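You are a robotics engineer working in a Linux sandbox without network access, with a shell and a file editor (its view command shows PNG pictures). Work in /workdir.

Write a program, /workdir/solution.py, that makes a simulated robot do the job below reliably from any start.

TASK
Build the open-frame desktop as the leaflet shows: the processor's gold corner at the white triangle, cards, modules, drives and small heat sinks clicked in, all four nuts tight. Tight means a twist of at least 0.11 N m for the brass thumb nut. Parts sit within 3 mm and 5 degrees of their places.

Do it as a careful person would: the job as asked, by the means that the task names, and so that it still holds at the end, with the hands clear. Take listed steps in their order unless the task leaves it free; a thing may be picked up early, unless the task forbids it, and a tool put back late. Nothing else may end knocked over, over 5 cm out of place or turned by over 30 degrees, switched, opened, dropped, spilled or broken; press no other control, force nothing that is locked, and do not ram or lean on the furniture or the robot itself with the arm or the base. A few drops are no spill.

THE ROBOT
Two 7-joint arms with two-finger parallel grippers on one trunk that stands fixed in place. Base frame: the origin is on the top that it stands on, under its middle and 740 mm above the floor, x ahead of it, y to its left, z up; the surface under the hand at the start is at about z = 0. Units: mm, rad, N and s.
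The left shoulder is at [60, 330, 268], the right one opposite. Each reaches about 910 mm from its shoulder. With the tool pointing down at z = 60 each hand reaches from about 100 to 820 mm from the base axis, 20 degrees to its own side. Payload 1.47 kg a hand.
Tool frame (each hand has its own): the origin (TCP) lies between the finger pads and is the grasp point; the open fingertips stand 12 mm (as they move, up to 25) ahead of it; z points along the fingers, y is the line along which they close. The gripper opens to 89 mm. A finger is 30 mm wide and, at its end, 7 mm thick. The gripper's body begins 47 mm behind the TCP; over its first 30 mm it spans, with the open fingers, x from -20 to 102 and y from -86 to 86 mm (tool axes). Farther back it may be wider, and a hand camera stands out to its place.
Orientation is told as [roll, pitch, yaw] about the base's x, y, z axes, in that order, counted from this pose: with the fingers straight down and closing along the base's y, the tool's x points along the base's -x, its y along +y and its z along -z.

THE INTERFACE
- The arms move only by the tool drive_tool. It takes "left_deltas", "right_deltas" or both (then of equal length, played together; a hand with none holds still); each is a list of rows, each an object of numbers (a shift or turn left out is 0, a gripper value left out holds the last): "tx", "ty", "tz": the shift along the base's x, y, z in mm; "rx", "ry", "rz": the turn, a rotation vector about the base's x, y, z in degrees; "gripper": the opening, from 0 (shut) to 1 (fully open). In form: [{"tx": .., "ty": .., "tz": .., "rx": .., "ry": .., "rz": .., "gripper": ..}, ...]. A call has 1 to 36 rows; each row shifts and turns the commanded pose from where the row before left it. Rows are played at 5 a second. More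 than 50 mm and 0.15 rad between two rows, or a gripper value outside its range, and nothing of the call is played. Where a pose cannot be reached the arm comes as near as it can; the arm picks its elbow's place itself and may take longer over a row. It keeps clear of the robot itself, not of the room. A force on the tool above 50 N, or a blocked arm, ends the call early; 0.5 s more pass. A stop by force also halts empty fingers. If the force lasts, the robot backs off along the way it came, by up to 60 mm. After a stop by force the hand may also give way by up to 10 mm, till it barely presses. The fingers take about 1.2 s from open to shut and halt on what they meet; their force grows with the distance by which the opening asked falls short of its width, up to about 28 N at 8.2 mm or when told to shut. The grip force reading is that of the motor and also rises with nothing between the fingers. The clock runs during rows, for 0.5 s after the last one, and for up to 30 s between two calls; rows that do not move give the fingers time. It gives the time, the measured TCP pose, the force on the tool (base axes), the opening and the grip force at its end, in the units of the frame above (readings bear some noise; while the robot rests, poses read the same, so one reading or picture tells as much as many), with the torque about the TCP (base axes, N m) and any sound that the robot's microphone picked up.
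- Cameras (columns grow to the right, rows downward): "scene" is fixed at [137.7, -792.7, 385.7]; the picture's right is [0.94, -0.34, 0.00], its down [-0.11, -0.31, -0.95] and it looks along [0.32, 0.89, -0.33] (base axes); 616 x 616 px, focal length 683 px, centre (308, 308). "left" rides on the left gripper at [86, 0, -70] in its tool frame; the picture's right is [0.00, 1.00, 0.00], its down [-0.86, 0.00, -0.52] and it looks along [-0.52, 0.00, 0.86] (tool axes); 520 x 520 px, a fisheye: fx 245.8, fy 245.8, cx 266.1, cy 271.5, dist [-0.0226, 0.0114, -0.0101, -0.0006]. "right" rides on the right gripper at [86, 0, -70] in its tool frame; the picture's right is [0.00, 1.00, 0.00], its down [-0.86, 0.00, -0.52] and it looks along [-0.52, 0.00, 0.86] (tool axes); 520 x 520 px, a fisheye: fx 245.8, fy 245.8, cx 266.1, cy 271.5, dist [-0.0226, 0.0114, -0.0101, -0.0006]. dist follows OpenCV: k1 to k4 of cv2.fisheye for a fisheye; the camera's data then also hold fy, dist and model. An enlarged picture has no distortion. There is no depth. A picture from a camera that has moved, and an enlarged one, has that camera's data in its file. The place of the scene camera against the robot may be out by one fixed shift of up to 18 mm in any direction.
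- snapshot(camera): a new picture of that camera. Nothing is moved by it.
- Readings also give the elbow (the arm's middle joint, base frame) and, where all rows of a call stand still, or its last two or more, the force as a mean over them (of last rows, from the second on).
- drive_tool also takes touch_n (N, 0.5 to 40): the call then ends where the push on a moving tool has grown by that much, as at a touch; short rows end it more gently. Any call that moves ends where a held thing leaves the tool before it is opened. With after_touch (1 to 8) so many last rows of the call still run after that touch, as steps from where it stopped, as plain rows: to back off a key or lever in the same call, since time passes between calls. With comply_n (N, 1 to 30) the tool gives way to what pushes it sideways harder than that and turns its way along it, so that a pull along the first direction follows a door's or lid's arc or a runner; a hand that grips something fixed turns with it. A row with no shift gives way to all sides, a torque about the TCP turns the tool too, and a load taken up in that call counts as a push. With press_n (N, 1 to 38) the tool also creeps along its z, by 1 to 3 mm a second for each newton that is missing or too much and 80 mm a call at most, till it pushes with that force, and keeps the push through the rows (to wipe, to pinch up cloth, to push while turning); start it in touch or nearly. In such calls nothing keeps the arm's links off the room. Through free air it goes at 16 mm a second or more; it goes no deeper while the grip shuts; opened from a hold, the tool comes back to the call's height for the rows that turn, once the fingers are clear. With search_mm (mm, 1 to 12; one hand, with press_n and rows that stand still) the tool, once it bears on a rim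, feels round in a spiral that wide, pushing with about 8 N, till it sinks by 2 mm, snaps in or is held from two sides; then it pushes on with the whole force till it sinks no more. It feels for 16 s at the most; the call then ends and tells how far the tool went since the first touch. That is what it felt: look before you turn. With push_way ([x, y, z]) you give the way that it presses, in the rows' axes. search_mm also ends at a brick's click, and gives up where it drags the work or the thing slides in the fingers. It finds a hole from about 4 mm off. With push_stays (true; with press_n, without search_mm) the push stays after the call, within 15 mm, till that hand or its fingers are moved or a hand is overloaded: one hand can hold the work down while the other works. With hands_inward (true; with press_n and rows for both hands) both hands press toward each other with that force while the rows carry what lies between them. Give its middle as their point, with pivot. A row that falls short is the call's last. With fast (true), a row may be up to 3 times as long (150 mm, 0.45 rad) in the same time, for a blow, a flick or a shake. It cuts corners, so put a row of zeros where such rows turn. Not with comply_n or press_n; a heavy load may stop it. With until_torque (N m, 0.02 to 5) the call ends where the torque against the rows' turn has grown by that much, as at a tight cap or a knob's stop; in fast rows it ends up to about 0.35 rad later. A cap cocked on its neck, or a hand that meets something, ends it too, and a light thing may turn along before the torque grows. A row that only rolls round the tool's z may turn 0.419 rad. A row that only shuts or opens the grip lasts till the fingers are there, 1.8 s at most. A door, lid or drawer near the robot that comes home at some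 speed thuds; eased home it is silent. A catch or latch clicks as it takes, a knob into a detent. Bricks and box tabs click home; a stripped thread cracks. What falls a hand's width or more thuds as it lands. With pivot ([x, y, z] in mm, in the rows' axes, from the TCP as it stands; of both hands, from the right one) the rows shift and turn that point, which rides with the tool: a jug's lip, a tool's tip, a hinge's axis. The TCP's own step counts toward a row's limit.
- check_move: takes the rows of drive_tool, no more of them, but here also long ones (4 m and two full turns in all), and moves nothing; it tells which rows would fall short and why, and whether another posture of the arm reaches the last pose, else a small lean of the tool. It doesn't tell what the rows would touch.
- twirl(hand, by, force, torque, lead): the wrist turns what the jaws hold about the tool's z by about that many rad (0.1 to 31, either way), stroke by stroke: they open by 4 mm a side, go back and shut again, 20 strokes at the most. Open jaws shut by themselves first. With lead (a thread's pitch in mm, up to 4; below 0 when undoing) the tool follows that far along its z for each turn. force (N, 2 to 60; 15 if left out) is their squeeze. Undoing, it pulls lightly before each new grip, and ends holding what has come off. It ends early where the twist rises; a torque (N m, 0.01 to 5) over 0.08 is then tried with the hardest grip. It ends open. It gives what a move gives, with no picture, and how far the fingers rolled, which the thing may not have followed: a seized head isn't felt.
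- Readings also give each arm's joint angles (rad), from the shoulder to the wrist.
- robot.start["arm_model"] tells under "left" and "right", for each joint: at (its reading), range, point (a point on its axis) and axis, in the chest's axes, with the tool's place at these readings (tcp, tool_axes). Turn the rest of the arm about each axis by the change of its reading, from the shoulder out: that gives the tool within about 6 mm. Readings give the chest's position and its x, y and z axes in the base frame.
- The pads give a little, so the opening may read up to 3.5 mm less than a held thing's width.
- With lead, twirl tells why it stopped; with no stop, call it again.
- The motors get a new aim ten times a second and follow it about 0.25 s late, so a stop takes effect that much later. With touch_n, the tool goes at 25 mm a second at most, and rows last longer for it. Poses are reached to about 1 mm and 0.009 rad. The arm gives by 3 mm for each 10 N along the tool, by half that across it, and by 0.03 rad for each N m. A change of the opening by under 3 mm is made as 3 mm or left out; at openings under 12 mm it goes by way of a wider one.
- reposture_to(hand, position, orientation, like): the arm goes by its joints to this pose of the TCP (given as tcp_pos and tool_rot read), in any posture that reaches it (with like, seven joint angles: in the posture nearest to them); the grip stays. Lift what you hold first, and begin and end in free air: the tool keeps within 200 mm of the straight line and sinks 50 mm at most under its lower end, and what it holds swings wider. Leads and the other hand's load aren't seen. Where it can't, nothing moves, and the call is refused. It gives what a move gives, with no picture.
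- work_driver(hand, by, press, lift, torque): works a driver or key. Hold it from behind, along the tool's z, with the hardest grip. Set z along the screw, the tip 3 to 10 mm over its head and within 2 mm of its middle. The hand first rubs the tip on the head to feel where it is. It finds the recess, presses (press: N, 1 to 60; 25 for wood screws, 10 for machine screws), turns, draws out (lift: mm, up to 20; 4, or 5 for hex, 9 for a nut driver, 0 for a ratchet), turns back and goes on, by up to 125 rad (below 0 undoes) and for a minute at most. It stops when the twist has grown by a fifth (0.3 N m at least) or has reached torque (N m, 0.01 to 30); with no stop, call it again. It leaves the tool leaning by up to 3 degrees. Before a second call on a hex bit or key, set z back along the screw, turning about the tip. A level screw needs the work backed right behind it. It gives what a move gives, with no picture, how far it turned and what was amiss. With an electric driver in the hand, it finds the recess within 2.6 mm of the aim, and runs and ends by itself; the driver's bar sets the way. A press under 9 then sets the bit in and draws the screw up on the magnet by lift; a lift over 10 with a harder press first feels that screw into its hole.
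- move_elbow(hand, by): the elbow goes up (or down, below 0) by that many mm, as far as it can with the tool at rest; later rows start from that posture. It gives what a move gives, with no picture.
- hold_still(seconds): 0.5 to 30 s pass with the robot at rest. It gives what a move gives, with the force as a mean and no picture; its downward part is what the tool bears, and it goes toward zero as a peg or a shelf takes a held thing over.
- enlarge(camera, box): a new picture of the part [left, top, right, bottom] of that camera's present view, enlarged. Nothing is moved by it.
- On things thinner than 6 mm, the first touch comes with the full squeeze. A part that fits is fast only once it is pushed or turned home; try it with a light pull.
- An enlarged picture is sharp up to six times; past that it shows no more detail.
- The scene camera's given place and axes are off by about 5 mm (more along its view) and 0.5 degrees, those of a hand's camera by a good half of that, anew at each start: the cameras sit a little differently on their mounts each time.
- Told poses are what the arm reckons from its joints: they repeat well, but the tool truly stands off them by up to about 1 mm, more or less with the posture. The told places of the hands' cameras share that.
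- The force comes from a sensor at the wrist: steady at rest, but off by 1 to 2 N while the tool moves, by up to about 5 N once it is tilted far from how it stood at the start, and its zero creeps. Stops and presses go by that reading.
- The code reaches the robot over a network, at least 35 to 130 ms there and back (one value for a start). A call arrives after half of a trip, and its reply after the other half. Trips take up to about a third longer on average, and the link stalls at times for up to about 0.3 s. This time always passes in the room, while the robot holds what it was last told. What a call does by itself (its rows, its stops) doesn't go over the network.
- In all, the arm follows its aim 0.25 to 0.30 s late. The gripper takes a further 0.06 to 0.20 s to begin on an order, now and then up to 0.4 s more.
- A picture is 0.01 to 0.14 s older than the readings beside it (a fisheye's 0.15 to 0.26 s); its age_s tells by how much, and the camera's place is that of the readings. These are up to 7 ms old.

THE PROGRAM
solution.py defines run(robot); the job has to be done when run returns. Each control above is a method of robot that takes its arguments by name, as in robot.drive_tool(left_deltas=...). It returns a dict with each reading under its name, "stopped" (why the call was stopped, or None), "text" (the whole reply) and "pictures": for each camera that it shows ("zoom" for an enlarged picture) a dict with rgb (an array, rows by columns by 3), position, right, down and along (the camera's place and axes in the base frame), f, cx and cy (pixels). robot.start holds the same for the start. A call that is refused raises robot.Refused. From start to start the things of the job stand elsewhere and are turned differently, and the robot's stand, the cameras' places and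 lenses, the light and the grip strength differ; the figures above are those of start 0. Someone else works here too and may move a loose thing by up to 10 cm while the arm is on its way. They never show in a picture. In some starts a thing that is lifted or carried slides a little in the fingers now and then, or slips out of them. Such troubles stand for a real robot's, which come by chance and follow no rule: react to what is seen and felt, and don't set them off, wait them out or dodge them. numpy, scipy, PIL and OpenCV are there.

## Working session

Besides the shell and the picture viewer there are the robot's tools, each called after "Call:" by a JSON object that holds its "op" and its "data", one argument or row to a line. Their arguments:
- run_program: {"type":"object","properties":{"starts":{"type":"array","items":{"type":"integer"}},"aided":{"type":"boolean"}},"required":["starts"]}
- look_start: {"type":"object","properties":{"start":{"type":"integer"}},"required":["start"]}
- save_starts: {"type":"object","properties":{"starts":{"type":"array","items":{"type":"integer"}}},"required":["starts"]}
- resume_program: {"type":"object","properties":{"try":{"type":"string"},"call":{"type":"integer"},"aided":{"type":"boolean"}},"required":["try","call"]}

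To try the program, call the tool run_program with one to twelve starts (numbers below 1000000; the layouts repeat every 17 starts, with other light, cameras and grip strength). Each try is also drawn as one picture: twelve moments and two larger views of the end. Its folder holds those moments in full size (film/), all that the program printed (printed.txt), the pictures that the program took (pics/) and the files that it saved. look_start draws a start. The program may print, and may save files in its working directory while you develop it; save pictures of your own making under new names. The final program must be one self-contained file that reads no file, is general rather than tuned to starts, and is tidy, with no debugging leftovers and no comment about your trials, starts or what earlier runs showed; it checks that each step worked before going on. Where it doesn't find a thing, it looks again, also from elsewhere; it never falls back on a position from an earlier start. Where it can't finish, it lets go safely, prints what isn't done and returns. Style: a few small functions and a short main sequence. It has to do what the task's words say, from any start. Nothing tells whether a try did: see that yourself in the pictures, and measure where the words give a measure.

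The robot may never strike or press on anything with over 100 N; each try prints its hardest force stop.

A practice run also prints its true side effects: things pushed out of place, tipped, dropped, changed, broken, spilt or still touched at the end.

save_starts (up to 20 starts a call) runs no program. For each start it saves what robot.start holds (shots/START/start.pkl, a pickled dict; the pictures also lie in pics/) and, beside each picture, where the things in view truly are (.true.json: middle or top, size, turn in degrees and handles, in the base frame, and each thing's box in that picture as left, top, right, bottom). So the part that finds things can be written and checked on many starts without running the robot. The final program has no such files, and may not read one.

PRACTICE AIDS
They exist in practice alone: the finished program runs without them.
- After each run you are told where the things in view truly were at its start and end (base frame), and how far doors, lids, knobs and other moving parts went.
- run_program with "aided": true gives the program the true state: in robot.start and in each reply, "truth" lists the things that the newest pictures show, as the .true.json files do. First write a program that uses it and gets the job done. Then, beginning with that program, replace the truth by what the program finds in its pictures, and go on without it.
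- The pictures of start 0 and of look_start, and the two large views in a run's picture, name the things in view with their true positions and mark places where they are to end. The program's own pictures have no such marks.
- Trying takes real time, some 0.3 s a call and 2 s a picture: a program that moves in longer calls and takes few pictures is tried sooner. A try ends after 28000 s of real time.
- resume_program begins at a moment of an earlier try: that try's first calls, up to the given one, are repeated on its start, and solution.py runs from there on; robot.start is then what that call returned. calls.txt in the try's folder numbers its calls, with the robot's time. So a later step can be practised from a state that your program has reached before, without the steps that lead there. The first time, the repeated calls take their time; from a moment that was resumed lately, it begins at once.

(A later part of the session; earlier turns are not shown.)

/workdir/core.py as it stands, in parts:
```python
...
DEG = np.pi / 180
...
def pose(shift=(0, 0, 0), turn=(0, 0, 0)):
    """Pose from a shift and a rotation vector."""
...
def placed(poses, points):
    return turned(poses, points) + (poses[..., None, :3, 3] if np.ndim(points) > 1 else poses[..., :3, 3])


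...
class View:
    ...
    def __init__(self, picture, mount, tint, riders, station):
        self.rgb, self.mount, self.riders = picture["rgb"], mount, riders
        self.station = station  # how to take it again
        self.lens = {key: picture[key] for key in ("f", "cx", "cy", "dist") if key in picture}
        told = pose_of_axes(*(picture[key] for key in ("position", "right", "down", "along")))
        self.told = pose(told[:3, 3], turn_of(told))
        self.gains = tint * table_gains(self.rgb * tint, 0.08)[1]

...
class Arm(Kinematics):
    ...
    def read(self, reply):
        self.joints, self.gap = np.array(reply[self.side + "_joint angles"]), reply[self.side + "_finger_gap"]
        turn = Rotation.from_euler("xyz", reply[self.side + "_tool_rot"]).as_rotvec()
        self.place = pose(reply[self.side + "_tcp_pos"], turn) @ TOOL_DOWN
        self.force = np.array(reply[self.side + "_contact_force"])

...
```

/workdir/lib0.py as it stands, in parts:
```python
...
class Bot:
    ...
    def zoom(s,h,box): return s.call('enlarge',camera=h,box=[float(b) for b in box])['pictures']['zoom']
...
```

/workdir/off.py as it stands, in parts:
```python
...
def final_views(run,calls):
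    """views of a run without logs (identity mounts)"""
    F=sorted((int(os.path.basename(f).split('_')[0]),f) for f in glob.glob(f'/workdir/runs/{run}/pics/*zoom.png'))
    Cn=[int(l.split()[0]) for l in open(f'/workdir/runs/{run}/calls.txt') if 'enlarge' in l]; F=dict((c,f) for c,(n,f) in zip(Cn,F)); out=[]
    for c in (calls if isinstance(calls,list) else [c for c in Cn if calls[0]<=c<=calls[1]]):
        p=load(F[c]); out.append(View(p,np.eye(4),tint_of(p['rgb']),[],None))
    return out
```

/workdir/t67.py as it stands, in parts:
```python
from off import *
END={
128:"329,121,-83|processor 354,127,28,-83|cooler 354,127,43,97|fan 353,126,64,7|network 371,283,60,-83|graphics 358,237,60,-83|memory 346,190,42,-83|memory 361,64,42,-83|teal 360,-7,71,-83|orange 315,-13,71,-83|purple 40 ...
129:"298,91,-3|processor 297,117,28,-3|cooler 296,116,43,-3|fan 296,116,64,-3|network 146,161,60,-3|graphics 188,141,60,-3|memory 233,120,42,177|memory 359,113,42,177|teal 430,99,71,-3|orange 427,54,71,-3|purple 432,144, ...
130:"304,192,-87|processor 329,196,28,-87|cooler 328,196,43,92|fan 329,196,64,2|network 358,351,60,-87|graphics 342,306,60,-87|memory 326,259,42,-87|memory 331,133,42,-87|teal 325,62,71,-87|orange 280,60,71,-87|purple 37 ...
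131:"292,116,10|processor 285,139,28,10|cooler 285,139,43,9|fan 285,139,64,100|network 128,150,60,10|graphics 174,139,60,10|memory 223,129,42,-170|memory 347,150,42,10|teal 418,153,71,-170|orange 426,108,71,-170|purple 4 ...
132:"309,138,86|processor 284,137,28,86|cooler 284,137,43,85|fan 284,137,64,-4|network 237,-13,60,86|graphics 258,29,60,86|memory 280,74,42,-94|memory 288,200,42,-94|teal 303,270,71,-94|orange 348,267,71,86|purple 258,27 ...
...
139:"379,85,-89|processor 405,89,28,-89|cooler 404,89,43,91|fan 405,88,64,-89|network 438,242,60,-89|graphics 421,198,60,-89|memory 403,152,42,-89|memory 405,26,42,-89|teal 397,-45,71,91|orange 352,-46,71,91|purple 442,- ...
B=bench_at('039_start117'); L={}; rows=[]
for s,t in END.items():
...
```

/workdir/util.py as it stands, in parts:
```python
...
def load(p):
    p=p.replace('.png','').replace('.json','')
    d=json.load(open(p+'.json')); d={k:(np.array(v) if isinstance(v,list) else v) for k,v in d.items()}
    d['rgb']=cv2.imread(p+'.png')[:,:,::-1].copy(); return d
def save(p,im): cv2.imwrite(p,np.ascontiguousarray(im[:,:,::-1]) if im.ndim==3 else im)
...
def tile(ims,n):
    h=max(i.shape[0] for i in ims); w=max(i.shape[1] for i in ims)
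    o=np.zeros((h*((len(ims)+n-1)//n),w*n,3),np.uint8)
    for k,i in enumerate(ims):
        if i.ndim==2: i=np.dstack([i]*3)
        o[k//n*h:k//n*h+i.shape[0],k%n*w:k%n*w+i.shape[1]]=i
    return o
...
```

View /workdir/v/a.png

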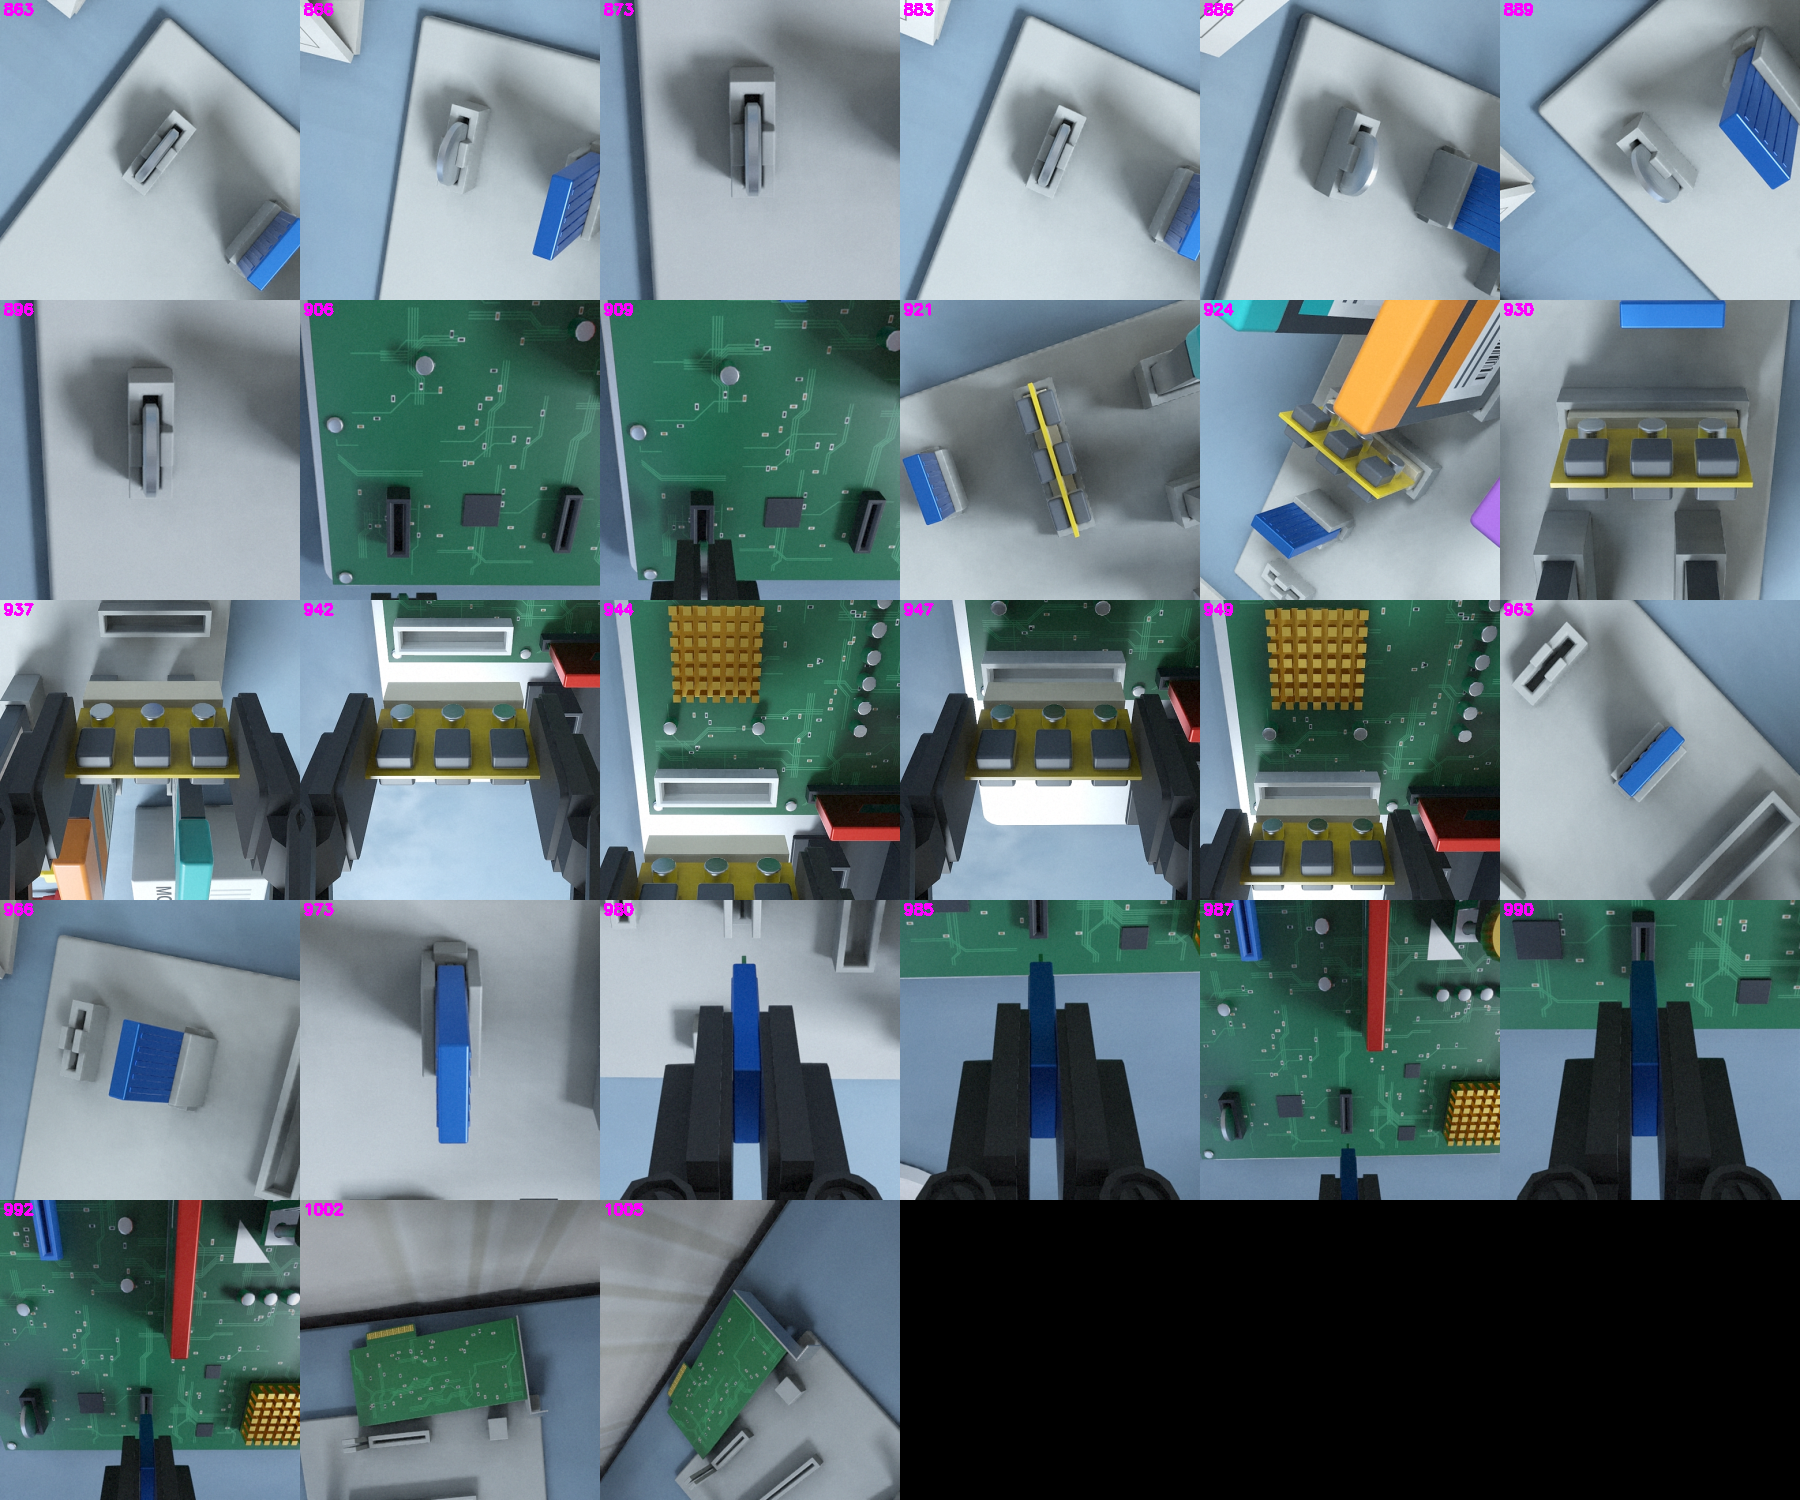

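```bash
cd /workdir; cat > t68.py <<'E'
from off import *
exec(open('t67.py').read().split('B=bench_at')[0].split('from off import *')[1])
ims=[]
for s,t in END.items():
    x,y,a=map(float,t.split('|')[0].split(',')); F=pose(np.array([x,y,0.]),a*DEG*Z); run=f'040_start{s}'
    files=[f for n,f in sorted((int(os.path.basename(f).split('_')[0]),f) for f in glob.glob(f'runs/{run}/pics/*zoom.png'))]
    for pt,rad,back in ((np.array([-3,25,72.]),48,52),(np.array([-142,-88,34.]),18,52)):
        P=placed(F,pt); best=None
        for f in files[::-1][:back+25]:
            c=json.load(open(f[:-3]+'json')); d=P-np.array(c['position']); z=d@c['along']
            if z<50: continue
            u=np.array([d@c['right'],d@c['down']])/z*c['f']+[c['cx'],c['cy']]; h=rad/z*c['f']; size=2*c['cx']
            if u.min()>h*.75 and u[0]<size-h*.75 and u[1]<size*.86-h*.6: best=(f,u,h); break
        if best:
            im=cv2.getRectSubPix(cv2.imread(best[0])[:,:,::-1].copy(),(int(2*best[2]),)*2,tuple(best[1].tolist())); im=gam(cv2.resize(im,(250,250)),.75)
            cv2.putText(im,f'{s} -{len(files)-files.index(best[0])}',(3,16),0,.55,(255,0,255),2)
        else: im=np.zeros((250,250,3),np.uint8)
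        ims.append(im)
save('v/a.png',tile(ims,6))
E
python3 t68.py
```

```text
(no output)
```

View /workdir/v/a.png

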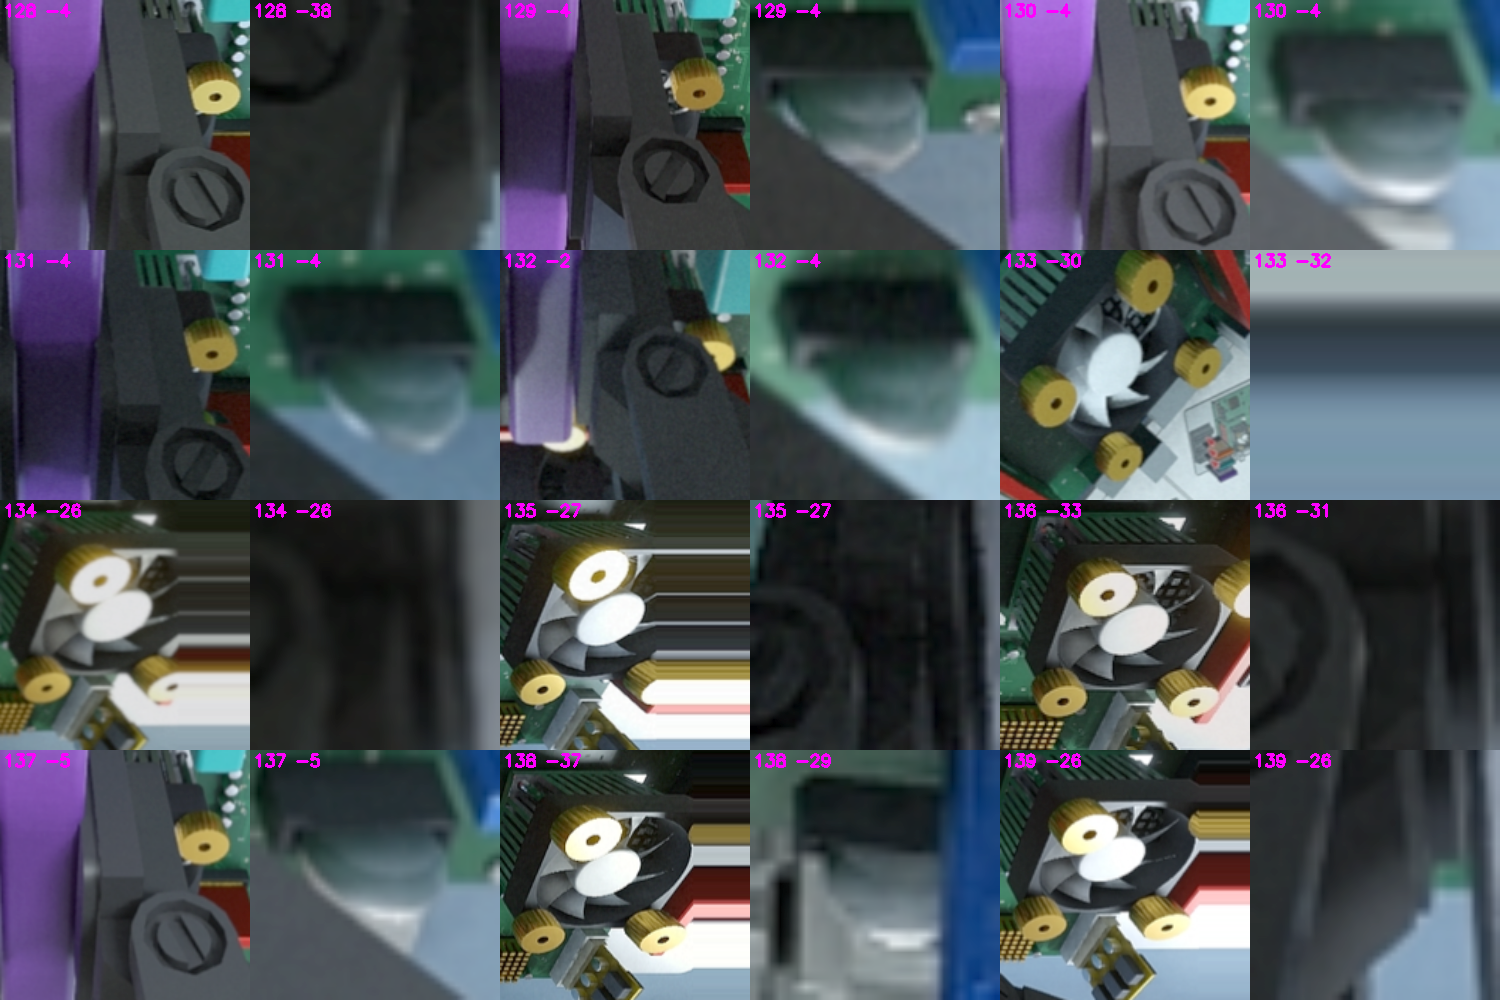

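```bash
cd /workdir; ls -la solution.py; wc -l solution.py; python3 -m py_compile solution.py && echo compiles; ls -d *040* */*040* 2>/dev/null | head; md5sum solution.py; find . -maxdepth 3 -name 'solution.py' -newer start0 2>/dev/null | xargs md5sum | grep "$(md5sum solution.py | cut -d' ' -f1)" | head -20; echo '--- file access / leftovers'; grep -nE "open\(|pickle|imread|imwrite|np\.load|np\.save|truth|TODO|DEBUG" solution.py | head
```

```text
-rw-r--r-- 1 agent agent 122301 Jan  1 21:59 solution.py
2309 solution.py
compiles
runs/040_start128
runs/040_start129
runs/040_start130
runs/040_start131
runs/040_start132
runs/040_start133
runs/040_start134
runs/040_start135
runs/040_start136
runs/040_start137
ff968c52ed67ecd824648199db950dc7  solution.py
ff968c52ed67ecd824648199db950dc7  ./solution.py
ff968c52ed67ecd824648199db950dc7  ./runs/040_start139/solution.py
ff968c52ed67ecd824648199db950dc7  ./runs/040_start130/solution.py
ff968c52ed67ecd824648199db950dc7  ./runs/040_start134/solution.py
ff968c52ed67ecd824648199db950dc7  ./runs/040_start128/solution.py
ff968c52ed67ecd824648199db950dc7  ./runs/040_start138/solution.py
ff968c52ed67ecd824648199db950dc7  ./runs/040_start132/solution.py
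ff968c52ed67ecd824648199db950dc7  ./runs/040_start135/solution.py
ff968c52ed67ecd824648199db950dc7  ./runs/040_start131/solution.py
ff968c52ed67ecd824648199db950dc7  ./runs/040_start137/solution.py
ff968c52ed67ecd824648199db950dc7  ./runs/040_start136/solution.py
ff968c52ed67ecd824648199db950dc7  ./runs/040_start133/solution.py
ff968c52ed67ecd824648199db950dc7  ./runs/040_start129/solution.py
--- file access / leftovers
```

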